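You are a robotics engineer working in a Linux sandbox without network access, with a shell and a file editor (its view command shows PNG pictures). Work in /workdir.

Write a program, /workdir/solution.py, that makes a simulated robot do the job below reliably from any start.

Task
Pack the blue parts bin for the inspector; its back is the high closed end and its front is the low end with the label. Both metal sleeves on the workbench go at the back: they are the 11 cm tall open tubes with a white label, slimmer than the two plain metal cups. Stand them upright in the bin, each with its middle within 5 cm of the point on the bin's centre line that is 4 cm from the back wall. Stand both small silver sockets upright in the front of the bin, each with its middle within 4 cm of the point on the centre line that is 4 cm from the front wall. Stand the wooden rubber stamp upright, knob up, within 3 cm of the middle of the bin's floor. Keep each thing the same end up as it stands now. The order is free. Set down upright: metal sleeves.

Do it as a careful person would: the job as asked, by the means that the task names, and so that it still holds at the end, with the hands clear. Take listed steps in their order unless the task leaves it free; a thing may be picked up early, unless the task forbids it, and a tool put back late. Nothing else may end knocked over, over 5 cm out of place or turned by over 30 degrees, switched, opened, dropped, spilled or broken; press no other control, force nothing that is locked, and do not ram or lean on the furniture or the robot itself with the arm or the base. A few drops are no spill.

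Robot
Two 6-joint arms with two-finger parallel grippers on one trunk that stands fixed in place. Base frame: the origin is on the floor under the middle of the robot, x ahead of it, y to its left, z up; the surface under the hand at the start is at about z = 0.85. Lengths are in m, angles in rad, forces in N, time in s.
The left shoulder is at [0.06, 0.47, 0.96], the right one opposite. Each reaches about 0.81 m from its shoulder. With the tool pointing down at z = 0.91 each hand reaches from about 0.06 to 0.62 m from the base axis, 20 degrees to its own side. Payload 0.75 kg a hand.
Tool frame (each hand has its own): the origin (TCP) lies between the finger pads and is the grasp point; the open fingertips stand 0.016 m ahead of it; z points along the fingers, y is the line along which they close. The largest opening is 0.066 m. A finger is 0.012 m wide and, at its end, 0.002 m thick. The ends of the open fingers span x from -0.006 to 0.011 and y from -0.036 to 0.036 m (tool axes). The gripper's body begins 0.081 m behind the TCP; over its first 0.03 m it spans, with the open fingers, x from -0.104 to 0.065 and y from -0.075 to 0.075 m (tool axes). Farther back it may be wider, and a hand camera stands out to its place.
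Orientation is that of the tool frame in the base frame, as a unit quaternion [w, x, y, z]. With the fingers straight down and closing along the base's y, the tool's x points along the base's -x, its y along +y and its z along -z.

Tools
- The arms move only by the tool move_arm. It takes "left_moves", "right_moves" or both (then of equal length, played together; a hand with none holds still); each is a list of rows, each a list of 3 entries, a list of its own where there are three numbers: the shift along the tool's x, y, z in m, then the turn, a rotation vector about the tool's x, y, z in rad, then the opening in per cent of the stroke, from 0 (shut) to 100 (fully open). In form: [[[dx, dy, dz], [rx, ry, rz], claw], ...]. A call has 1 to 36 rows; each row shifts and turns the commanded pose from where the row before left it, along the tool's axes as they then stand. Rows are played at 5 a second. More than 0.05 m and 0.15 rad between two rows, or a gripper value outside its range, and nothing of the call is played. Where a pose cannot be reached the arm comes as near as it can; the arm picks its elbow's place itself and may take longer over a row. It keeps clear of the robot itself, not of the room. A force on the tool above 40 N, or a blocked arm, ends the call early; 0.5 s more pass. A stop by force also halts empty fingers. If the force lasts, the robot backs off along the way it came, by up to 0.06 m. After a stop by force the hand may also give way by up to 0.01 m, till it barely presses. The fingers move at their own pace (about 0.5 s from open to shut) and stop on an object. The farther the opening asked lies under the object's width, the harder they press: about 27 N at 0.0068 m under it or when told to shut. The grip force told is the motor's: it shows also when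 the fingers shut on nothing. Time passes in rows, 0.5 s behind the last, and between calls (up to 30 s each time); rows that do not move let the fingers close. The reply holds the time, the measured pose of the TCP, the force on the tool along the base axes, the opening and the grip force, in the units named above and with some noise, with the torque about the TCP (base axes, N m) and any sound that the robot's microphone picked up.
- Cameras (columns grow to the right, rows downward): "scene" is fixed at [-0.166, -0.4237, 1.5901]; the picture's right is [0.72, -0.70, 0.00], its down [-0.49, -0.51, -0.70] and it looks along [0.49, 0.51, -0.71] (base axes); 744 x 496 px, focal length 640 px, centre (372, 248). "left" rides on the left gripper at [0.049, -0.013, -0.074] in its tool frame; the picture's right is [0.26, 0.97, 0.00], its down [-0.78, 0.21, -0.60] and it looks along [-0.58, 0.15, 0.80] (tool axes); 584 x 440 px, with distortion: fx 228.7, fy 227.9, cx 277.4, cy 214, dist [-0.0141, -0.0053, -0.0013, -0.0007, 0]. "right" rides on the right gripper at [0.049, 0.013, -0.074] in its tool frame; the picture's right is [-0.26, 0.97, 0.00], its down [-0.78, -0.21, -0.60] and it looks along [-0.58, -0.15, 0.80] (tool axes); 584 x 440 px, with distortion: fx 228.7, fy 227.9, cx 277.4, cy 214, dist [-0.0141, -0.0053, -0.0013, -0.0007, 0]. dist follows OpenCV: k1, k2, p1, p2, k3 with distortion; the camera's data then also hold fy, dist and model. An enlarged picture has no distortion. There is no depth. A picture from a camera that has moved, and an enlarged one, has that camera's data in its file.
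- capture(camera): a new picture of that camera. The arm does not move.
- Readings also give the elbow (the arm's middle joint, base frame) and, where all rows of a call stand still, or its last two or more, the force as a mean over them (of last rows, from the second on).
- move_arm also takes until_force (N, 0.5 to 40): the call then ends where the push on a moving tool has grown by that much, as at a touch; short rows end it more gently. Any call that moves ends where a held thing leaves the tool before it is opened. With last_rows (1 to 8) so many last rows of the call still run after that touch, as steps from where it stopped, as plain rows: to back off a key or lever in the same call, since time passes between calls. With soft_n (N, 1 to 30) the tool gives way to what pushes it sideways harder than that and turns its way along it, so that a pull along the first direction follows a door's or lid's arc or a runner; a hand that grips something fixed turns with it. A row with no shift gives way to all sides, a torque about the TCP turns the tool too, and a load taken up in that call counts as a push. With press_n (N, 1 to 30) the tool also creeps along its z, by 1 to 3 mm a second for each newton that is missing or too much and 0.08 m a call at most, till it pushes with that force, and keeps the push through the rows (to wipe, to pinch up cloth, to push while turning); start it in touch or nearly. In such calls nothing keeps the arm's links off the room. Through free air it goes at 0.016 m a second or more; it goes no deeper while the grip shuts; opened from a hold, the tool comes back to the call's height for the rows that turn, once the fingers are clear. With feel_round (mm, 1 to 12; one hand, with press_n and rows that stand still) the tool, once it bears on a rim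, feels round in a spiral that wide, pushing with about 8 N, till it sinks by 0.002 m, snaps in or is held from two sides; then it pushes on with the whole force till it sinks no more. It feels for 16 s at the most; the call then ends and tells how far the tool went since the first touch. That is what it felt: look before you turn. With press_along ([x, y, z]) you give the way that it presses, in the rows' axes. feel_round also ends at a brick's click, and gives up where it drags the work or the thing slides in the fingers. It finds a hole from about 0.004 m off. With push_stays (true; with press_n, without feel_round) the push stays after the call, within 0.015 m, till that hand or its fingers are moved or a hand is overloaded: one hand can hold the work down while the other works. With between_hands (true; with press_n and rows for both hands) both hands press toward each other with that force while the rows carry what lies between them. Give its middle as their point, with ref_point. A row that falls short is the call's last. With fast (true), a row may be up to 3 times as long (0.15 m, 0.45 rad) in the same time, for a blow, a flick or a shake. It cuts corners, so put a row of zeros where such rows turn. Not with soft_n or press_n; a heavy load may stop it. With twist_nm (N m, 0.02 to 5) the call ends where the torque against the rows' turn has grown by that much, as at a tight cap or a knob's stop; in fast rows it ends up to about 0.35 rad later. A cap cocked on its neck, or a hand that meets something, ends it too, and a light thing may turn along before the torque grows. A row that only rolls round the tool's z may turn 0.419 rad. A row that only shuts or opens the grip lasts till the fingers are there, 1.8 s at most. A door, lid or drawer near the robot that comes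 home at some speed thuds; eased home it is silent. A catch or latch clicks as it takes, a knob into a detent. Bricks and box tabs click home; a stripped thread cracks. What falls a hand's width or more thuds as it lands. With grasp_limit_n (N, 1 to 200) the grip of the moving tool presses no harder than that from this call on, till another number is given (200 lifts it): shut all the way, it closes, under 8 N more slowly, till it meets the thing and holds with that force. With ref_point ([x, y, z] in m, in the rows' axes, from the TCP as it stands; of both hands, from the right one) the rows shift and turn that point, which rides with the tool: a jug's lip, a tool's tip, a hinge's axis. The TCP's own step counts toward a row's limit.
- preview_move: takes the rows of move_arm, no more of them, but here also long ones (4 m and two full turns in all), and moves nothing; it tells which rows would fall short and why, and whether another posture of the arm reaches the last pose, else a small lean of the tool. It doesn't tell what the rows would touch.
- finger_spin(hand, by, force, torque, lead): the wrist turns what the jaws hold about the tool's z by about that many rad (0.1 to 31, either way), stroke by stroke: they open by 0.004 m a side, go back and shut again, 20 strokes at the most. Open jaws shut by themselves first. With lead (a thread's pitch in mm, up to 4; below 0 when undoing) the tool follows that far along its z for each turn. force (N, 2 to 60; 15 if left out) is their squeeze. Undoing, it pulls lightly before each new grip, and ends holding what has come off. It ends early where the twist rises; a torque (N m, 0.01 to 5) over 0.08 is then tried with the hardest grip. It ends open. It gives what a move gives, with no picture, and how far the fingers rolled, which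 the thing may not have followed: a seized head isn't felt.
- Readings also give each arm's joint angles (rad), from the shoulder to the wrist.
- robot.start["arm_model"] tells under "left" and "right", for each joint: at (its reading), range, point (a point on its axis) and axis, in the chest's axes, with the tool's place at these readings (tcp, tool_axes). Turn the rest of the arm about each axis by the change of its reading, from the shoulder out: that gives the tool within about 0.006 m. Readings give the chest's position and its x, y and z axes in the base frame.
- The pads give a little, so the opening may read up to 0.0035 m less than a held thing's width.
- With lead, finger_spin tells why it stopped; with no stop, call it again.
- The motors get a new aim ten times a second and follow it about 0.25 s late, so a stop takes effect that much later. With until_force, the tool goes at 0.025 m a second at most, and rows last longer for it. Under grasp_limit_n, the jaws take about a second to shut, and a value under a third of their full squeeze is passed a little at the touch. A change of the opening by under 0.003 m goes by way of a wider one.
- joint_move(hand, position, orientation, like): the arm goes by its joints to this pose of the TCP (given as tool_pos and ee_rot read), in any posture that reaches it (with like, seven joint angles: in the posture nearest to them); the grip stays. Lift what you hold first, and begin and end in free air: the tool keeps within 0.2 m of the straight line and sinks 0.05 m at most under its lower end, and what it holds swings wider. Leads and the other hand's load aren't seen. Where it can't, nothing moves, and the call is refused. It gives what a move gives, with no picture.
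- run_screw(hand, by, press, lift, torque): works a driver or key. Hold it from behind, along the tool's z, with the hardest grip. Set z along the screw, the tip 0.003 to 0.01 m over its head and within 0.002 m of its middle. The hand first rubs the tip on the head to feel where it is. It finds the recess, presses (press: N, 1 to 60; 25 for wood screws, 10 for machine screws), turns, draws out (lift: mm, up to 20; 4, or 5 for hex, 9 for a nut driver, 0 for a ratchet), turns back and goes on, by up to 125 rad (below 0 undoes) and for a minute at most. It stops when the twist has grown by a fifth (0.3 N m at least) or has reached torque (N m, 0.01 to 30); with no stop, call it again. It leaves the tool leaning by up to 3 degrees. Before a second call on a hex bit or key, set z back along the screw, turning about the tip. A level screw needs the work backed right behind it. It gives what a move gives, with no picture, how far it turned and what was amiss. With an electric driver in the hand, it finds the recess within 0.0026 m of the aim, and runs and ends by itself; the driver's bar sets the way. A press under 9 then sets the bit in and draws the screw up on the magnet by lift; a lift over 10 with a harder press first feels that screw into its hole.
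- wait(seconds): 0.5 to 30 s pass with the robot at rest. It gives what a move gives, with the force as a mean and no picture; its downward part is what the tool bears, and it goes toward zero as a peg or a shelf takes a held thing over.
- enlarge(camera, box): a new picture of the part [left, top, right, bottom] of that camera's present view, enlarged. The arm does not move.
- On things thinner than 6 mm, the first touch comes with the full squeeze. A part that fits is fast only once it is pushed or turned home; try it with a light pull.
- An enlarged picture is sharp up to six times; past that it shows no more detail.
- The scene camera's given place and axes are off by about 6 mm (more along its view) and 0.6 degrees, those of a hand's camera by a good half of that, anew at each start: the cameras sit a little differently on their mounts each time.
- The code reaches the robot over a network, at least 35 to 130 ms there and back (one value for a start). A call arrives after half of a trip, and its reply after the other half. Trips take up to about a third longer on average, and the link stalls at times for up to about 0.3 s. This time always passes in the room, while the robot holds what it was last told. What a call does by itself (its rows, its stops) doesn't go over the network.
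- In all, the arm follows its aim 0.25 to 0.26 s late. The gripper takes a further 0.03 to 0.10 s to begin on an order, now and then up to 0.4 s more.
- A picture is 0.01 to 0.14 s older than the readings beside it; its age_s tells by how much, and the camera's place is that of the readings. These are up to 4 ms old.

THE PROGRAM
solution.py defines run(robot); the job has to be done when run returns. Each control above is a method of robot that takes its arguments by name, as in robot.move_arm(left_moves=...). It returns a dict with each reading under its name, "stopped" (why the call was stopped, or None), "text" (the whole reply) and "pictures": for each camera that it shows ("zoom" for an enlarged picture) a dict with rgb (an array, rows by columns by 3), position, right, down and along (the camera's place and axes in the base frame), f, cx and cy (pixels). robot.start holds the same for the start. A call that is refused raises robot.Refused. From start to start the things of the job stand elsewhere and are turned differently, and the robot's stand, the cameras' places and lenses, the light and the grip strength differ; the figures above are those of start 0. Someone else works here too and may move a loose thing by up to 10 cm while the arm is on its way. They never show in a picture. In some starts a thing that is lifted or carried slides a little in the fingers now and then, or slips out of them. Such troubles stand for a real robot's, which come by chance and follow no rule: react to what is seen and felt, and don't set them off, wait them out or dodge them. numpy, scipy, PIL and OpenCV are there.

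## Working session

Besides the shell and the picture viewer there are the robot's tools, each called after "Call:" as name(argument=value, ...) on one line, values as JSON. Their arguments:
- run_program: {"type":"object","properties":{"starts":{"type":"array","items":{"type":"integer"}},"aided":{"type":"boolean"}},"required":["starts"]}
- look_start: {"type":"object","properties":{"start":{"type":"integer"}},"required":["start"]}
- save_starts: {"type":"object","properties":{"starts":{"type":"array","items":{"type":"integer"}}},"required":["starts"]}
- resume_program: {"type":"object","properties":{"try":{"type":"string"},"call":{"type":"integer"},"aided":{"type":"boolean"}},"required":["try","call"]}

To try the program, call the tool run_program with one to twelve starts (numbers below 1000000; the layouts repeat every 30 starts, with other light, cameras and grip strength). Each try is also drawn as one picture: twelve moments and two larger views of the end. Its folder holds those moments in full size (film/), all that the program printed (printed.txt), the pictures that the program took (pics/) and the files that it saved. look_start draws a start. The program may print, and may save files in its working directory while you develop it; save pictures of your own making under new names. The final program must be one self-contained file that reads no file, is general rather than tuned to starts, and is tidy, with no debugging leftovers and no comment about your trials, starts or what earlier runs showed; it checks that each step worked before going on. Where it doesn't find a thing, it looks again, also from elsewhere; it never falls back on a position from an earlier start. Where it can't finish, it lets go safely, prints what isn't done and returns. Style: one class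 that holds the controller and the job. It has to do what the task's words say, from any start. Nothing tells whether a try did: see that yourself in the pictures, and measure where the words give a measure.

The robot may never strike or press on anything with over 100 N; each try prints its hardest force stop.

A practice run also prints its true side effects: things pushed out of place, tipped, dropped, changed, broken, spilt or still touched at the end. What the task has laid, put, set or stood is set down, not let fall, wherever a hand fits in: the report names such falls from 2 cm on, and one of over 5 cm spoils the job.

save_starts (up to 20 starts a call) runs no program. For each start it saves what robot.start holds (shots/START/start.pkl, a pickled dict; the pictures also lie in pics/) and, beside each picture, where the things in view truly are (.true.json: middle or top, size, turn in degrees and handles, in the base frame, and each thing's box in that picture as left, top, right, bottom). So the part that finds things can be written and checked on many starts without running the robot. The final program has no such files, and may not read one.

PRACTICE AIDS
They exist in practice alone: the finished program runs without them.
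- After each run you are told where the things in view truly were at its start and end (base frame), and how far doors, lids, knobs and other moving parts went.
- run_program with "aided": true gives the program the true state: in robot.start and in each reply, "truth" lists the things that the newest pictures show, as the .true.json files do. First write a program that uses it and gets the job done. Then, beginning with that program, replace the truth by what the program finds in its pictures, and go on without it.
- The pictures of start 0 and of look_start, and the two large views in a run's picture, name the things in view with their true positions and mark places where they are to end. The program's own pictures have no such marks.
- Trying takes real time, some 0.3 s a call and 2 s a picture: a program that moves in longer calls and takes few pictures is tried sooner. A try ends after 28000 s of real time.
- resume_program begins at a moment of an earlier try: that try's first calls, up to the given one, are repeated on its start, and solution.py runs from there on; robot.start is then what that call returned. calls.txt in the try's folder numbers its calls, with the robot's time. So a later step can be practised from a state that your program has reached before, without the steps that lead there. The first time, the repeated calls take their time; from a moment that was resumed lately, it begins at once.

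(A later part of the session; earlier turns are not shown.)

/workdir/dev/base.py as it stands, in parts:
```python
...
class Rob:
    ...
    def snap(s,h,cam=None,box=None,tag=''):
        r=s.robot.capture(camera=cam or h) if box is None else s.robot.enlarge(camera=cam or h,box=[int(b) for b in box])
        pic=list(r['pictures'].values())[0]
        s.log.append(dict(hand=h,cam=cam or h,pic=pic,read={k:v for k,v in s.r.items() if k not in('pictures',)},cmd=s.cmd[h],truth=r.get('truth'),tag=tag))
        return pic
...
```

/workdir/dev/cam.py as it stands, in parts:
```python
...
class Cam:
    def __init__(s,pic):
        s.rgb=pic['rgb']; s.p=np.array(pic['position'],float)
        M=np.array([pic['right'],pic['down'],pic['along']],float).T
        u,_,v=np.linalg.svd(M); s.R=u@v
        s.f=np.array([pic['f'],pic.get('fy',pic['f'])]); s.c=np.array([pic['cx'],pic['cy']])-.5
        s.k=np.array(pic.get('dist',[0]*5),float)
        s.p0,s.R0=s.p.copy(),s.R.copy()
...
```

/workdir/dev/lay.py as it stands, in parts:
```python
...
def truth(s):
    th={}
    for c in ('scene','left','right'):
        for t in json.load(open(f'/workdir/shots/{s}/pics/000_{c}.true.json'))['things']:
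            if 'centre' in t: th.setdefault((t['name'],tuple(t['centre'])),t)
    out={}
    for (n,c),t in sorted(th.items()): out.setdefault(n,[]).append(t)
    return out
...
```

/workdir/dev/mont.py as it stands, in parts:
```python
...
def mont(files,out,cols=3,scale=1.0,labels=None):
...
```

```bash
mkdir -p /workdir/src; cd /workdir; cat > src/a_head.py <<'E'
"""Pack the blue parts bin: sleeves at the back, sockets in front, stamp in the middle.

Poses are 4 x 4 matrices in the base frame. The bin's own frame has its origin on the
bench under the bin's middle, x toward its back wall and z up.
"""
from itertools import product
from types import SimpleNamespace

import cv2
import numpy as np
from scipy.spatial.transform import Rotation

# The robot.
HANDS = ("left", "right")
SIDE = {"left": 1.0, "right": -1.0}
SHOULDER = {hand: np.array([0.06, 0.47 * SIDE[hand], 0.96]) for hand in HANDS}
UPPER_ARM, FOREARM, WRIST_TO_TCP = 0.3059, 0.3, 0.1997
STROKE = 0.066
TOOL_DOWN = np.diag([-1.0, 1.0, -1.0, 1.0])
WRIST_TO_TOOL = np.array([[0, 0, 1, WRIST_TO_TCP], [0, 1, 0, 0], [-1, 0, 0, 0], [0, 0, 0, 1.0]])
DEAD_BAND = np.array([0.004, 0.010, 0.011, 0.004, 0.005, 0.005])  # half widths, rad

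# What the calibration estimates, as parts of one vector, and how well it is known at first.
OFFSETS = {"left": slice(0, 6), "right": slice(6, 12)}
MOUNT = {"left": slice(12, 18), "right": slice(18, 24), "scene": slice(24, 30)}
BIN = slice(30, 33)
FIRST_DOUBT = np.array([0.02, 0.008, 0.01, 0.04, 0.03, 0.07] * 2
                       + [0.002, 0.002, 0.005, 0.005, 0.005, 0.005] * 2
                       + [0.004, 0.004, 0.01, 0.009, 0.009, 0.009] + [0.05, 0.05, 0.3])

# The bench and the bin. Lengths and widths are halves.
BENCH = 0.85
BIN_HEIGHT, BIN_FRONT_HEIGHT, BIN_FLOOR = 0.125, 0.067, 0.004
BIN_TOP, BIN_BOTTOM, BIN_INSIDE = (0.1171, 0.0744), (0.114, 0.0707), (0.1105, 0.068)
#CONSTANTS


def shift(x=0.0, y=0.0, z=0.0):
    """Pose that only shifts; arrays give a stack of poses."""
    offset = np.stack(np.broadcast_arrays(x, y, z), -1)
    pose = np.tile(np.eye(4), offset.shape[:-1] + (1, 1))
    pose[..., :3, 3] = offset
    return pose


def turn(axis, angle):
    """Pose that only turns about "x", "y" or "z"; an array gives a stack of poses."""
    i, j = {"x": (1, 2), "y": (2, 0), "z": (0, 1)}[axis]
    pose = np.tile(np.eye(4), np.shape(angle) + (1, 1))
    pose[..., i, i] = pose[..., j, j] = np.cos(angle)
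    pose[..., j, i] = np.sin(angle)
    pose[..., i, j] = -np.sin(angle)
    return pose


def nudge(six):
    """Pose from a shift and a rotation vector."""
    six = np.asarray(six, float)
    pose = shift(six[..., 0], six[..., 1], six[..., 2])
    pose[..., :3, :3] = Rotation.from_rotvec(six[..., 3:]).as_matrix()
    return pose


def step_between(first, second):
    """Shift and rotation vector from one pose to another, in the first one's axes."""
    change = np.linalg.inv(first) @ second
    return np.r_[change[:3, 3], Rotation.from_matrix(change[:3, :3]).as_rotvec()]


def carry_points(pose, points):
    """Points given in a pose's axes, in the outer frame."""
    return points @ np.swapaxes(pose[..., :3, :3], -1, -2) + pose[..., None, :3, 3]


def unit(vectors):
    return vectors / (np.linalg.norm(vectors, axis=-1, keepdims=True) + 1e-12)


def sample(image, pixels):
    """Interpolated values of an image at a 2-D array of pixel positions; zero outside."""
    return cv2.remap(image, pixels.astype(np.float32), None, cv2.INTER_LINEAR)


def blueness(rgb):
    return (rgb[..., 2] - rgb[..., 0]) / (rgb[..., 2] + rgb[..., 0] + 20.0)


class BinPacker:
    """The controller and the job."""

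    def __init__(self, robot):
        self.robot = robot
        self.readings = robot.start
        self.aim = {hand: self.read_pose(hand) for hand in HANDS}
        self.opening = {hand: 100.0 for hand in HANDS}
        self.last_way = {hand: np.zeros(6) for hand in HANDS}
        self.told_mount = {
            hand: np.linalg.inv(self.aim[hand]) @ self.told_pose(robot.start["pictures"][hand])
            for hand in HANDS}
        self.estimate = np.zeros(len(FIRST_DOUBT))
        self.doubt = np.diag(FIRST_DOUBT ** 2)
        self.things = []
E
cat > src/b_motion.py <<'E'

    # ------------------------------------------------------------------ kinematics

    @staticmethod
    def forward(hand, joints):
        """Tool pose at these joint angles."""
        q = np.moveaxis(joints, -1, 0)
        return (shift(*SHOULDER[hand]) @ turn("z", q[0]) @ turn("y", q[1]) @ shift(UPPER_ARM)
                @ turn("y", q[2]) @ shift(FOREARM) @ turn("x", q[3]) @ turn("y", q[4])
                @ turn("x", q[5]) @ WRIST_TO_TOOL)

    @staticmethod
    def wrist(hand, pose):
        """The wrist's place, from the shoulder."""
        return pose[..., :3, 3] - WRIST_TO_TCP * pose[..., :3, 2] - SHOULDER[hand]

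    def stretch(self, hand, pose):
        return np.linalg.norm(self.wrist(hand, pose), axis=-1)

    def joints(self, hand, pose):
        """Joint angles for a tool pose, with the elbow up."""
        wrist = self.wrist(hand, pose)
        span = np.clip(np.linalg.norm(wrist, axis=-1), 0.02, UPPER_ARM + FOREARM - 1e-6)
        heading = np.arctan2(wrist[..., 1], wrist[..., 0])
        rise = np.arctan2(wrist[..., 2], np.hypot(wrist[..., 0], wrist[..., 1]))
        spare = UPPER_ARM ** 2 - FOREARM ** 2
        upper = rise + np.arccos((span ** 2 + spare) / (2 * UPPER_ARM * span))
        fore = rise - np.arccos((span ** 2 - spare) / (2 * FOREARM * span))
        rest = turn("y", fore) @ turn("z", -heading) @ pose @ np.linalg.inv(WRIST_TO_TOOL)
        return np.stack([heading, -upper, upper - fore,
                         np.arctan2(rest[..., 1, 0], -rest[..., 2, 0]),
                         np.arccos(np.clip(rest[..., 0, 0], -1, 1)),
                         np.arctan2(rest[..., 0, 1], rest[..., 0, 2])], -1)

    def within_limits(self, hand, pose):
        """Whether the joints keep clear of their ends and of the straight wrist."""
        q = np.moveaxis(self.joints(hand, pose), -1, 0)
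        return ((q[2] < 2.5) & (abs(q[3]) < 1.3) & (q[4] > 0.4) & (q[4] < 2.12)
                & (abs(q[5]) < 2.85))

    def read_pose(self, hand):
        """Tool pose as the motors tell it."""
        w, x, y, z = self.readings[f"{hand}_ee_rot"]
        pose = shift(*self.readings[f"{hand}_tool_pos"])
        pose[:3, :3] = Rotation.from_quat([x, y, z, w]).as_matrix()
        return pose

    def offset_pose(self, hand, pose, offsets):
        return self.forward(hand, self.joints(hand, pose) + offsets)

    def tool_pose(self, hand):
        """Where the tool truly is."""
        return self.offset_pose(hand, self.read_pose(hand), self.estimate[OFFSETS[hand]])

    def gap(self, hand):
        return self.readings[f"{hand}_finger_gap"]

    # ---------------------------------------------------------------------- motion

    def between(self, hand, first, last, parts):
        """Poses along a straight way; the wrist rolls the way round that its range allows."""
        tilt = np.cross(first[:3, 2], last[:3, 2])
        tilt = unit(tilt) * np.arctan2(np.linalg.norm(tilt), first[:3, 2] @ last[:3, 2])
        poses = np.tile(first, (len(parts), 1, 1))
        poses[:, :3, 3] += np.outer(parts, last[:3, 3] - first[:3, 3])
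        poses[:, :3, :3] = Rotation.from_rotvec(np.outer(parts, tilt)).as_matrix() @ first[:3, :3]
        start, end = self.joints(hand, first)[5], self.joints(hand, last)[5]
        return poses @ turn("z", start + parts * (end - start) - self.joints(hand, poses)[:, 5])

    def play(self, hand, aims, speed, **options):
        """Send the arm through these commanded poses. True if it went all the way."""
        rows, before = [], self.joints(hand, self.read_pose(hand))
        for aim in aims:
            first = self.aim[hand]
            for count in range(1, 400):
                poses = self.between(hand, first, aim, np.linspace(0, 1, count + 1))
                steps = np.array([step_between(*pair) for pair in zip(poses, poses[1:])])
                length, angle = np.linalg.norm(steps.reshape(-1, 2, 3), axis=2).max(0)
                if length <= speed / 5 and angle <= min(0.14, 0.03 + 0.6 * speed):
                    break
            rows += [[step[:3].tolist(), step[3:].tolist(), self.opening[hand]] for step in steps]
            self.aim[hand] = aim
        for begin in range(0, len(rows), 36):
            self.readings = self.robot.move_arm(**{f"{hand}_moves": rows[begin:begin + 36]},
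                                                **options)
            if self.readings["stopped"] or "out of reach" in self.readings["text"]:
                self.aim[hand] = self.read_pose(hand)
                self.last_way[hand] = np.zeros(6)
                return False
        if len(rows) > 2:
            way = self.joints(hand, poses[-1]) - self.joints(hand, poses[len(poses) // 2 - 1])
        else:
            way = self.joints(hand, self.read_pose(hand)) - before
        self.last_way[hand] = np.where(abs(way) > 0.002, np.sign(way), self.last_way[hand])
        return True

    def travel(self, hand, *poses, speed=0.22):
        """Go through these true poses, to within a centimetre or two."""
        offsets = self.estimate[OFFSETS[hand]]
        return self.play(hand, [self.offset_pose(hand, pose, -offsets) for pose in poses], speed)

    def creep(self, hand, pose, tolerance=0.0015, tries=4, speed=0.05):
        """Go to a true pose nearby, making up for each joint's lag and dead band."""
        goal = self.joints(hand, pose) - self.estimate[OFFSETS[hand]]
        for _ in range(tries):
            miss = step_between(self.tool_pose(hand), pose)
            if np.linalg.norm(miss[:3]) < tolerance and np.linalg.norm(miss[3:]) < 0.02:
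                break
            error = goal - self.joints(hand, self.read_pose(hand))
            way = np.where(abs(error) > DEAD_BAND / 3, np.sign(error), self.last_way[hand])
            lead = (self.joints(hand, self.aim[hand]) + error - goal
                    + (way - self.last_way[hand]) * DEAD_BAND)
            aim = self.forward(hand, goal + np.clip(lead, -5 * DEAD_BAND, 5 * DEAD_BAND))
            self.last_way[hand] = way
            if not self.play(hand, [aim], speed):
                return False
        return True

    def set_gap(self, hand, gap, **options):
        """Open or shut the fingers with the arm at rest."""
        self.opening[hand] = float(np.clip(100 * gap / STROKE, 0, 100))
        return self.play(hand, [self.aim[hand]] * 3, 0.05, **options)

    def park(self, hand):
        """Lift the empty hand and take it out of the way of the other."""
        self.rise(hand)
        self.opening[hand] = 100.0
        self.travel(hand, shift(0.27, 0.5 * SIDE[hand], 1.14) @ TOOL_DOWN)

    def rise(self, hand, height=1.07):
        """Take the hand up to where it clears the bin and the things."""
        pose = self.tool_pose(hand)
        if pose[2, 3] < height - 0.02:
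            self.travel(hand, self.eased(hand, shift(z=height - pose[2, 3]) @ pose))

    def eased(self, hand, pose, pivot=(0.0, 0.0, 0.0), limit=0.575):
        """The pose leant outward, about a point of the tool, till the arm reaches it."""
        centre = carry_points(pose, np.asarray(pivot)[..., None, :])[..., 0, :]
        inward = SHOULDER[hand] - centre
        lever = self.wrist(hand, pose) + inward
        far, long = np.linalg.norm(inward, axis=-1), np.linalg.norm(lever, axis=-1)
        now = np.arccos(np.clip((inward * lever).sum(-1) / (far * long), -1, 1))
        most = np.arccos(np.clip((far ** 2 + long ** 2 - limit ** 2) / (2 * far * long), -1, 1))
        lean = unit(np.cross(lever, inward)) * np.maximum(now - most, 0)[..., None]
        swing = Rotation.from_rotvec(lean.reshape(-1, 3)).as_matrix().reshape(lean.shape + (3,))
        eased = pose.copy()
        eased[..., :3, 3] -= centre
        eased[..., :3, :] = swing @ eased[..., :3, :]
        eased[..., :3, 3] += centre
        return eased
E
cat > src/c_pictures.py <<'E'

    # -------------------------------------------------------------------- pictures

    @staticmethod
    def told_pose(picture):
        """A camera's pose as it comes with its picture."""
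        left, _, right = np.linalg.svd(
            np.column_stack([picture["right"], picture["down"], picture["along"]]))
        pose = shift(*picture["position"])
        pose[:3, :3] = left @ right
        return pose

    def make_view(self, camera, picture):
        """A picture with all that is needed to relate its pixels to the room."""
        view = SimpleNamespace(
            camera=camera, rgb=np.asarray(picture["rgb"], np.float32),
            told=self.told_pose(picture), slack=np.zeros(6), edges={},
            focal=np.array([picture["f"], picture.get("fy", picture["f"])]),
            centre=np.array([picture["cx"], picture["cy"]]) - 0.5,
            dist=np.asarray(picture.get("dist", np.zeros(5)), float))
        if camera in HANDS:
            view.joints = self.joints(camera, view.told @ np.linalg.inv(self.told_mount[camera]))
        view.pose = self.camera_pose(view, self.estimate)
        view.free = np.ones(view.rgb.shape[:2], np.float32)
        if camera in HANDS:
            for side in (-1, 1):
                outline = self.project(view, self.finger_outline(self.gap(camera)) * [1, side, 1],
                                       self.told_mount[camera] @ nudge(self.estimate[MOUNT[camera]]))
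                for part in (outline[:8], outline[4:]):
                    cv2.fillConvexPoly(view.free, cv2.convexHull(part.round().astype(np.int32)), 0)
        return view

    @staticmethod
    def finger_outline(gap):
        """Corners of the cross-sections of the finger at +y, from its tip back."""
        return np.array([[x, gap / 2 + y, z] for z, xs, ys in FINGER for x in xs for y in ys])

    def look(self, camera, box=None):
        """Take a picture, or an enlarged part of one."""
        if box is None:
            return self.make_view(camera, self.robot.capture(camera=camera)["pictures"][camera])
        reply = self.robot.enlarge(camera=camera, box=[int(edge) for edge in box])
        return self.make_view(camera, reply["pictures"]["zoom"])

    def camera_pose(self, view, estimate):
        """Where a view's camera truly was, going by a calibration."""
        pose = view.told
        if view.camera in HANDS:
            pose = (self.forward(view.camera, view.joints + estimate[OFFSETS[view.camera]])
                    @ self.told_mount[view.camera])
        return pose @ nudge(estimate[MOUNT[view.camera]])

    @staticmethod
    def project(view, points, pose=None):
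        """Pixel positions of points; those behind the camera land outside the picture."""
        pose = view.pose if pose is None else pose
        local = (points - pose[:3, 3]) @ pose[:3, :3]
        flat = local[..., :2] / np.maximum(local[..., 2:], 1e-4)
        flat /= np.maximum(np.linalg.norm(flat, axis=-1, keepdims=True) / 2.2, 1)
        x, y = flat[..., 0], flat[..., 1]
        k1, k2, p1, p2, k3 = view.dist
        r2 = np.minimum(x * x + y * y, 3.2)
        gain = 1 + r2 * (k1 + r2 * (k2 + r2 * k3))
        bent = np.stack([x * gain + 2 * p1 * x * y + p2 * (r2 + 2 * x * x),
                         y * gain + 2 * p2 * x * y + p1 * (r2 + 2 * y * y)], -1)
        return bent * view.focal + view.centre

    def viewpoint(self, hand, target, span, rise, swing, roll):
        """Tool pose that has a point well in the hand camera's view.

        The wrist lies `span` from the shoulder, `rise` above level and `swing` to the side
        of the line to the point; `roll` is the last joint's angle.
        """
        away = target - SHOULDER[hand]
        heading = np.arctan2(away[1], away[0]) + swing * SIDE[hand]
        wrist = (shift(*SHOULDER[hand]) @ turn("z", heading) @ turn("y", -rise) @ shift(span))[:3, 3]
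        frame = shift(*wrist) @ TOOL_DOWN
        sight = np.array([0.049 - 0.2 * (np.linalg.norm(target - wrist) - 0.125), 0,
                          np.linalg.norm(target - wrist)])
        for _ in range(6):
            frame = frame @ turn("z", roll - self.joints(hand, frame @ shift(z=WRIST_TO_TCP))[5])
            wanted = unit((target - wrist) @ frame[:3, :3])
            frame = frame @ nudge(np.r_[0, 0, 0, np.cross(unit(sight), wanted)])
        return frame @ shift(z=WRIST_TO_TCP)

    # --------------------------------------------------------- the bin, calibration

    @staticmethod
    def bin_frame(place):
        return shift(place[..., 0], place[..., 1], BENCH) @ turn("z", place[..., 2])

    @property
    def bin_pose(self):
        return self.bin_frame(self.estimate[BIN])

    @staticmethod
    def bin_shape():
        """The bin's outer faces, and points with directions along its edges."""
        def ring(half, z, radius=0.008):
            angles = np.radians([start + part for start in (180, 270, 0, 90)
                                 for part in (0, 30, 60, 90)])
            corners = np.repeat([[-1, -1], [1, -1], [1, 1], [-1, 1]], 4, 0) * np.subtract(half, radius)
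            return np.c_[corners + radius * np.c_[np.cos(angles), np.sin(angles)], np.full(16, z)]

        top, foot = ring(BIN_TOP, BIN_HEIGHT), ring(BIN_BOTTOM, 0.001)
        floor = ring(BIN_INSIDE, BIN_FLOOR, 0.015)
        low = foot + (top - foot) * BIN_FRONT_HEIGHT / BIN_HEIGHT
        label = np.array([[-BIN_TOP[0], y, z] for y, z in
                          ((0.06, 0.062), (-0.06, 0.062), (-0.06, 0.026), (0.06, 0.026))])
        faces = [[foot[i], foot[i + 1], top[i + 1], top[i]] for i in range(15)]
        faces += [[foot[i], foot[i + 1], foot[14 - i], foot[15 - i]] for i in range(7)]
        faces += [[foot[15], foot[0], low[0], low[15]], [low[15], low[0], label[1], label[0]], label]
        lines = [(level[i], level[i + 1]) for level in (top, foot) for i in (3, 7, 11)]
        lines += [(foot[15], foot[0]), (low[15], low[0]), label[:2], label[2:], *zip(foot, top)]
        outer = len(lines)
        lines += [(floor[i], floor[(i + 1) % 16]) for i in (3, 7, 11, 15)]
        points, along, on_floor = [], [], []
        for number, (first, last) in enumerate(lines):
            count = int(np.linalg.norm(last - first) / (0.006 if number < outer else 0.01))
            points += list(np.linspace(first, last, 2 * count + 1)[1::2])
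            along += [unit(last - first)] * count
            on_floor += [number >= outer] * count
        return SimpleNamespace(faces=np.array(faces), points=np.array(points),
                               along=np.array(along), on_floor=np.array(on_floor))

    def bin_outline(self, view, frame):
        """Edge points of the bin that a view shows: numbers, pixels and outward normals."""
        shape = self.shape
        eye = (view.pose[:3, 3] - frame[:3, 3]) @ frame[:3, :3]
        rays = unit(shape.points - eye)
        aside = unit(np.cross(rays, shape.along))
        corners = shape.faces - eye
        fences = np.cross(corners, np.roll(corners, -1, 1))
        fences *= np.sign((fences[:, 0] * corners[:, 2]).sum(1))[:, None, None]
        one, other = [((fences @ (rays + way * aside).T) > 0).all(1).any(0) for way in (1e-5, -1e-5)]
        outward = np.where(one[:, None], -aside, aside)
        outward[shape.on_floor] = np.cross(shape.along[shape.on_floor], [0, 0, 1])
        at_rim = shape.points + rays * ((BIN_HEIGHT - shape.points[:, 2]) / rays[:, 2])[:, None]
        seen = (one != other) | (shape.on_floor & (abs(at_rim[:, :2]) < [0.1, 0.06]).all(1))
        numbers = np.flatnonzero(seen)
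        pixels, ahead, beside = [self.project(view, carry_points(frame, (shape.points + step)[seen]))
                                 for step in (0, 1e-4 * shape.along, 1e-4 * outward)]
        normals = unit(1e4 * (ahead - pixels)[:, ::-1] * [1, -1])
        normals *= np.sign((normals * (beside - pixels)).sum(1))[:, None]
        inside = ((pixels > 2) & (pixels < np.subtract(view.free.shape[::-1], 3))).all(1)
        return numbers[inside], pixels[inside], normals[inside]

    def match_bin(self, view, reach):
        """Find the bin's edges within `reach` pixels of where they are expected."""
        numbers, pixels, normals = self.bin_outline(view, self.bin_pose)
        view.expected = 0
        if len(numbers) == 0:
            return numbers, pixels, normals
        on_floor = self.shape.on_floor[numbers]
        view.expected = int(((sample(view.free, pixels[None])[0] > 0.99) & ~on_floor).sum())
        steps = np.arange(-reach - 3, reach + 3.01, 0.5)
        line = pixels[:, None] + steps[:, None] * normals[:, None]
        across = normals[:, None, ::-1] * [1, -1]
        colour = sum(sample(view.rgb, line + k * across) for k in (-1.2, 0, 1.2)) / 3
        free, blue = sample(view.free, line) > 0.99, blueness(colour)
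        contrast = np.linalg.norm(colour[:, 7:-5] - colour[:, 5:-7], axis=2)
        contrast[on_floor] = (colour[on_floor, 4:-8] - colour[on_floor, 8:-4]).sum(2)
        fitting = (blue[:, :-12] > 0.25) & (blue[:, 12:] < 0.17) & (blue[:, 4:-8] - blue[:, 8:-4] > 0.06)
        fitting[on_floor] = (blue[on_floor, 12:] > 0.25) & (blue[on_floor, :-12] > 0.15) & (reach < 10)
        steps = steps[6:-6]
        merit = contrast * (fitting & free[:, :-12] & free[:, 12:]) * np.exp(-0.25 * (steps / reach) ** 2)
        row, best = np.arange(len(merit)), merit[:, 1:-1].argmax(1) + 1
        before, peak, after = [contrast[row, best + k] for k in (-1, 0, 1)]
        fine = np.clip(0.5 * (before - after) / np.minimum(before - 2 * peak + after, -1e-6), -1, 1)
        found = pixels + (steps[best] + 0.5 * fine)[:, None] * normals
        good = merit[row, best] > 8
        return numbers[good], found[good], normals[good]

    def calibrate(self, views, reaches):
        """Fit joint offsets, camera mounts and the bin's place to the bin's edges.

        Each view's camera may also lie a little off the common model (its slack).
        """
        prior, certainty = self.estimate.copy(), np.linalg.inv(self.doubt)
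        stiffness = np.diag(VIEW_SLACK ** -2.0)
        for reach in reaches:
            matches = [self.match_bin(view, reach) for view in views]
            for _ in range(2):
                total, pull = certainty.copy(), certainty @ (prior - self.estimate)
                terms = []
                for view, match in zip(views, matches):
                    weight, push = self.edge_forces(view, *match, reach)
                    effect = self.effect_on_view(view)
                    give = np.linalg.inv(weight + stiffness)
                    total += effect.T @ stiffness @ give @ weight @ effect
                    pull += effect.T @ stiffness @ give @ (push + weight @ view.slack)
                    terms.append((give @ (push + weight @ view.slack), give @ weight @ effect))
                change = np.linalg.solve(total, pull)
                self.estimate = self.estimate + change
                for view, (alone, shared) in zip(views, terms):
                    view.slack = alone - shared @ change
                    view.pose = self.camera_pose(view, self.estimate) @ nudge(view.slack)
        self.doubt = np.linalg.inv(total)

    def edge_forces(self, view, numbers, found, normals, reach):
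        """Normal equations for the move of a camera that lays the bin on its found edges."""
        points = carry_points(self.bin_pose, self.shape.points[numbers])
        poses = [view.pose, *(view.pose @ nudge(1e-6 * np.eye(6)))]
        miss, *moved = [((self.project(view, points, pose) - found) * normals).sum(1) for pose in poses]
        slope = (np.array(moved) - miss) / 1e-6
        view.matched = int(((abs(miss) < 1.2) & ~self.shape.on_floor[numbers]).sum())
        trust = 0.15 / ((reach / 6) ** 2 + miss ** 2)
        return (slope * trust) @ slope.T, -(slope * trust) @ miss

    def effect_on_view(self, view):
        """How each estimated number moves a camera against the bin."""
        def relative(estimate):
            return np.linalg.inv(self.bin_frame(estimate[BIN])) @ self.camera_pose(view, estimate)

        effect, now = np.zeros((6, len(self.estimate))), relative(self.estimate)
        steps = 1e-6 * np.eye(len(self.estimate))
        for i in np.r_[OFFSETS.get(view.camera, slice(0, 0)), MOUNT[view.camera], BIN]:
            effect[:, i] = step_between(now, relative(self.estimate + steps[i])) / 1e-6
        return effect

    def bin_overlap(self, views, places):
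        """For each place of the bin, how well its faces cover the blue of the views."""
        frames, total = self.bin_frame(places), np.zeros(len(places))
        faces = self.shape.faces[[3, 7, 11, 18, 22]]
        for view in views:
            shrink = 4
            votes = np.where(blueness(view.rgb) > 0.2, 1.0, -1.0) * view.free
            if view.camera == "scene":
                votes[(votes < 0) & (view.rgb.max(2) < 70)] = -0.3
            votes = cv2.resize(votes, None, fx=1 / shrink, fy=1 / shrink, interpolation=cv2.INTER_AREA)
            pixels = self.project(view, carry_points(frames, faces.reshape(-1, 3)))
            pixels = (((pixels + 0.5) / shrink - 0.5) * 16).astype(np.int32).reshape(len(places), -1, 4, 2)
            distance = np.linalg.norm(frames[:, :3, 3].mean(0) - view.pose[:3, 3])
            area = (shrink * distance / view.focal[0]) ** 2
            for i, polygons in enumerate(pixels):
                cover = np.zeros(votes.shape, np.uint8)
                for polygon in polygons:
                    cv2.fillConvexPoly(cover, polygon, 1, shift=4)
                total[i] += votes[cover > 0].sum() * area
        return total / len(views)

    def search_bin(self, views):
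        """The bin's rough place (x, y, heading) and the blue area that speaks for it."""
        places = np.array(list(product(np.arange(0.2, 0.61, 0.04), np.arange(-0.48, 0.49, 0.04),
                                       np.radians(np.arange(0, 180, 30)))))
        best = places[self.bin_overlap(views, places).argmax()]
        for step, turns in ((0.015, np.arange(0, 360, 10)), (0.005, np.r_[-9:10:3, 171:190:3])):
            span = step * np.arange(-2, 3)
            places = best + np.array(list(product(span, span, np.radians(turns))))
            overlap = self.bin_overlap(views, places)
            best = places[overlap.argmax()]
        return best, overlap.max()
E
cat > src/consts.py <<'E'
VIEW_SLACK = np.array([0.0007] * 3 + [0.0025] * 3)
FINGER = ((0.017, (-0.008, 0.009), (-0.001, 0.003)),
          (-0.032, (-0.022, 0.019), (0.002, 0.025)),
          (-0.05, (-0.03, 0.028), (0.005, 0.028)),
          (-0.069, (-0.02, 0.02), (0.005, 0.028)))
E
cat > src/g_job.py <<'E'

    def survey(self):
        for hand in HANDS:
            self.park(hand)
        views = [self.look("scene")]
        place, area = self.search_bin(views)
        print('bin', place, area)
        target = np.array([*place[:2], BENCH + 0.07])
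        for hand in HANDS:
            side = SIDE[hand]
            tour = [((0.33, 0.38 * side, BENCH), 0.46, 0.95, 0.0, 0.0),
                    ((0.36, 0.22 * side, BENCH), 0.5, 0.85, 0.1, -0.7),
                    (target, 0.55, 0.8, 0.25, -1.7), (target, 0.56, 0.66, 0.0, -0.8),
                    (target, 0.55, 0.76, -0.35, 0.0), (target, 0.56, 0.7, 0.0, 1.9),
                    (target, 0.42, 0.95, 0.0, 1.0), (target, 0.44, 0.95, 0.45, 0.0),
                    ((0.3, 0.12 * side, BENCH), 0.5, 0.75, 0.0, 0.0),
                    ((0.33, 0.33 * side, BENCH), 0.42, 0.95, -0.6, 0.0)]
            for point, span, rise, swing, roll in tour:
                self.travel(hand, self.viewpoint(hand, np.array(point), span, rise, swing, roll * side))
                views.append(self.look(hand))
            self.park(hand)
        return views, place
E
cat > src/z_tail.py <<'E'


def run(robot):
    BinPacker(robot).run()
E
sed -i 's/        self.things = \[\]/        self.shape = self.bin_shape()\n        self.things = []/' src/a_head.py
cat > dev/build.sh <<'E'
cd /workdir; cat src/[a-z]_*.py | sed -e '/^#CONSTANTS/{r src/consts.py' -e 'd}' > dev/main.py
E
sh dev/build.sh
cat > dev/rec.py <<'E'
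"""dev only: records every call; fake robot for kinematic checks"""
import pickle,numpy as np,cv2,time
class Rec:
    def __init__(s,robot): s.r=robot; s.start=robot.start; s.Refused=robot.Refused; s.f=open('calls.pkl','wb'); s.n=0; s.put('start',{},robot.start)
    def put(s,name,kw,r):
        r=dict(r); r['pictures']={k:{a:b for a,b in p.items() if a!='rgb'} for k,p in r.get('pictures',{}).items()}
        pickle.dump((name,kw,r),s.f); s.f.flush()
    def __getattr__(s,name):
        def f(**kw):
            r=getattr(s.r,name)(**kw); s.n+=1; s.put(name,kw,r); s.last=r
            if name in('move_arm','wait'):
                extra=[l for l in r['text'].split('\n') if not l.startswith(('time','left_','right_','chest','left joints','right joints'))]
                if extra or r['stopped']: print('  !! call',s.n,'t',r['time'],r['stopped'],extra)
            return r
        return f
def load(run,pics=True):
    import glob
    out=[]
    with open(run+'/calls.pkl','rb') as f:
        while True:
            try: out.append(pickle.load(f))
            except EOFError: break
    files=[f for f in sorted(glob.glob(run+'/pics/*.png')) if not f.split('/')[-1].startswith('000')]
    k=0
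    for i,(n,kw,r) in enumerate(out):
        for c,p in r['pictures'].items():
            if i==0: p['file']=f'{run}/pics/000_{c}.png'
            else: p['file']=files[k]; k+=1
            if pics: p['rgb']=cv2.imread(p['file'])[...,::-1].copy()
    return out
def things(tr):
    out={}
    for t in tr:
        if 'centre' in t: out.setdefault(t['name'],[]).append(t)
    return out
E
cat > dev/t1.py <<'E'
import sys,pickle,time; sys.path.insert(0,'/workdir/dev')
from main import *; from lay import truth; from mont import mont
np.set_printoptions(suppress=True,linewidth=200,precision=3)
for s in range(30):
    st=pickle.load(open(f'shots/{s}/start.pkl','rb')); b=BinPacker(SimpleNamespace(start=st)); T=truth(s)['parts bin'][0]
    t=time.time(); p,a=b.search_bin([b.make_view('scene',st['pictures']['scene'])])
    print(s,(p[:2]-T['centre'][:2])*1e3,round((np.degrees(p[2])-T['yaw']-90+180)%360-180),round(a,4),round(time.time()-t,1))
    if s in(0,26):
        def tr(h,P,**k): print(h,P[:3,3],'lean %.0f'%np.degrees(np.arccos(-P[2,2])),b.joints(h,P),b.within_limits(h,P))
        b.travel=tr; b.look=lambda c:b.make_view(c,st['pictures'][c])
        if s==0: b.survey()
ims=[]
for h in HANDS:
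    v=b.make_view(h,st['pictures'][h]); im=v.rgb[...,::-1].copy(); im[v.free==0,2]+=70; ims.append(im.clip(0,255).astype(np.uint8))
mont(ims,'dev/a.jpg',2)
E
python3 dev/t1.py
```

```text
0 [20.  3.] -179 0.0348 0.1
left [0.339 0.102 1.07 ] lean 1 [-0.922 -0.982  0.797 -0.     1.769 -0.92 ] True
left [0.27 0.5  1.14] lean 0 [ 0.142 -1.822  1.54   0.     1.853  0.142] True
right [ 0.339 -0.244  1.07 ] lean 0 [ 0.68  -1.371  1.338 -0.001  1.612  0.678] True
right [ 0.27 -0.5   1.14] lean 0 [-0.142 -1.822  1.54   0.     1.853 -0.142] True
bin [ 0.4   -0.075  3.142] 0.03478011327907511
left [0.312 0.386 1.134] lean 1 [-0.322 -1.65   1.418 -0.     1.816  0.   ] True
left [0.334 0.258 1.138] lean 8 [-0.595 -1.444  1.2   -0.112  1.731 -0.7  ] True
left [0.354 0.09  1.192] lean 36 [-0.763 -1.228  0.866 -0.371  1.429 -1.7  ] True
left [0.338 0.017 1.125] lean 26 [-1.013 -1.048  0.784 -0.021  1.374 -0.8  ] True
left [0.24  0.03  1.172] lean 33 [-1.363 -1.188  0.866  0.445  1.508 -0.   ] True
left [0.344 0.029 1.146] lean 29 [-1.013 -1.088  0.784  0.036  1.372  1.9  ] True
left [0.273 0.151 1.159] lean 44 [-1.013 -1.745  1.61   0.071  0.934  1.   ] True
left [0.307 0.198 1.175] lean 44 [-0.563 -1.699  1.516 -0.556  1.211  0.   ] True
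left [0.277 0.153 1.102] lean 5 [-0.97  -1.344  1.2    0.     1.622  0.   ] True
left [0.235 0.294 1.115] lean 21 [-1.078 -1.745  1.61   0.366  1.73   0.   ] True
left [0.339 0.102 1.07 ] lean 1 [-0.922 -0.982  0.797 -0.     1.769 -0.92 ] True
left [0.27 0.5  1.14] lean 0 [ 0.142 -1.822  1.54   0.     1.853  0.142] True
right [ 0.312 -0.386  1.134] lean 1 [ 0.322 -1.65   1.418  0.     1.816 -0.   ] True
right [ 0.334 -0.258  1.138] lean 8 [ 0.595 -1.444  1.2    0.112  1.731  0.7  ] True
right [ 0.381 -0.169  1.172] lean 24 [ 0.61  -1.228  0.866  0.321  1.651  1.7  ] True
right [ 0.373 -0.104  1.107] lean 11 [ 0.86  -1.048  0.784  0.008  1.64   0.8  ] True
right [ 0.283 -0.095  1.157] lean 24 [ 1.21  -1.188  0.866 -0.397  1.712 -0.   ] True
right [ 0.373 -0.113  1.127] lean 13 [ 0.86  -1.088  0.784 -0.019  1.641 -1.9  ] True
right [ 0.299 -0.204  1.137] lean 35 [ 0.86  -1.745  1.61  -0.041  1.101 -1.   ] True
right [ 0.327 -0.255  1.156] lean 36 [ 0.41  -1.699  1.516  0.485  1.349 -0.   ] True
right [ 0.277 -0.153  1.102] lean 5 [ 0.97  -1.344  1.2   -0.     1.622 -0.   ] True
right [ 0.235 -0.294  1.115] lean 21 [ 1.078 -1.745  1.61  -0.366  1.73  -0.   ] True
right [ 0.339 -0.244  1.07 ] lean 0 [ 0.68  -1.371  1.338 -0.001  1.612  0.678] True
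right [ 0.27 -0.5   1.14] lean 0 [-0.142 -1.822  1.54   0.     1.853 -0.142] True
1 [11. -7.] 0 0.0438 0.1
2 [-16. -12.] -5 0.038 0.1
3 [-25.   5.] 0 0.038 0.1
4 [-30. -45.] 104 0.0268 0.1
5 [-3. -1.] 1 0.0444 0.1
6 [ 55. -20.] 177 0.0335 0.1
7 [2. 1.] 0 0.0505 0.1
8 [-25.  -5.] 0 0.038 0.1
9 [1. 2.] 1 0.0329 0.1
10 [-15. -10.] 1 0.0364 0.1
11 [-7. 14.] 1 0.0404 0.1
12 [-35. -10.] 3 0.0316 0.1
13 [-34.   5.] -2 0.041 0.1
14 [-1.  6.] 1 0.0466 0.1
15 [-6. -2.] 1 0.0466 0.1
16 [-5.  5.] 0 0.0446 0.1
17 [36. 15.] 130 0.0209 0.1
18 [4. 2.] 2 0.0306 0.1
19 [-17.   1.] -3 0.0349 0.1
20 [-5.  1.] 1 0.0305 0.1
21 [-11.  -4.] -179 0.0361 0.1
22 [-13.  18.] 0 0.0443 0.1
23 [-15.  -2.] 0 0.0421 0.1
24 [50. -0.] -177 0.0345 0.1
25 [ -8. -19.] 2 0.0304 0.1
26 [  9. -34.] 71 0.0175 0.1
27 [-4. -0.] 0 0.0422 0.1
28 [ -5. -30.] -3 0.0429 0.1
29 [-33. -43.] -137 0.0294 0.1
```

View /workdir/dev/a.jpg

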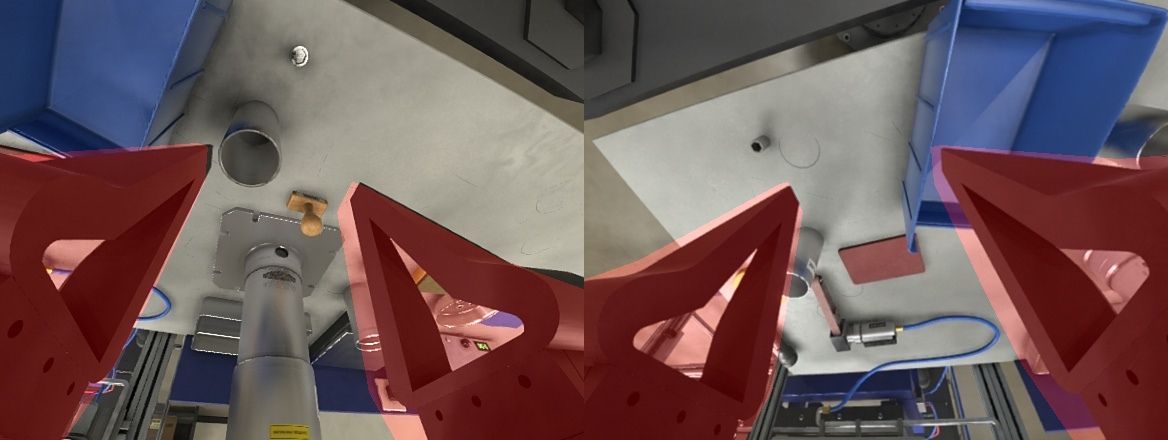

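```bash
cd /workdir; cat > solution.py <<'E'
import sys; sys.path.insert(0,'/workdir/dev')
from main import *
from rec import Rec
def run(robot):
    b=BinPacker(Rec(robot)); b.survey()
E
```

```text
(no output)
```

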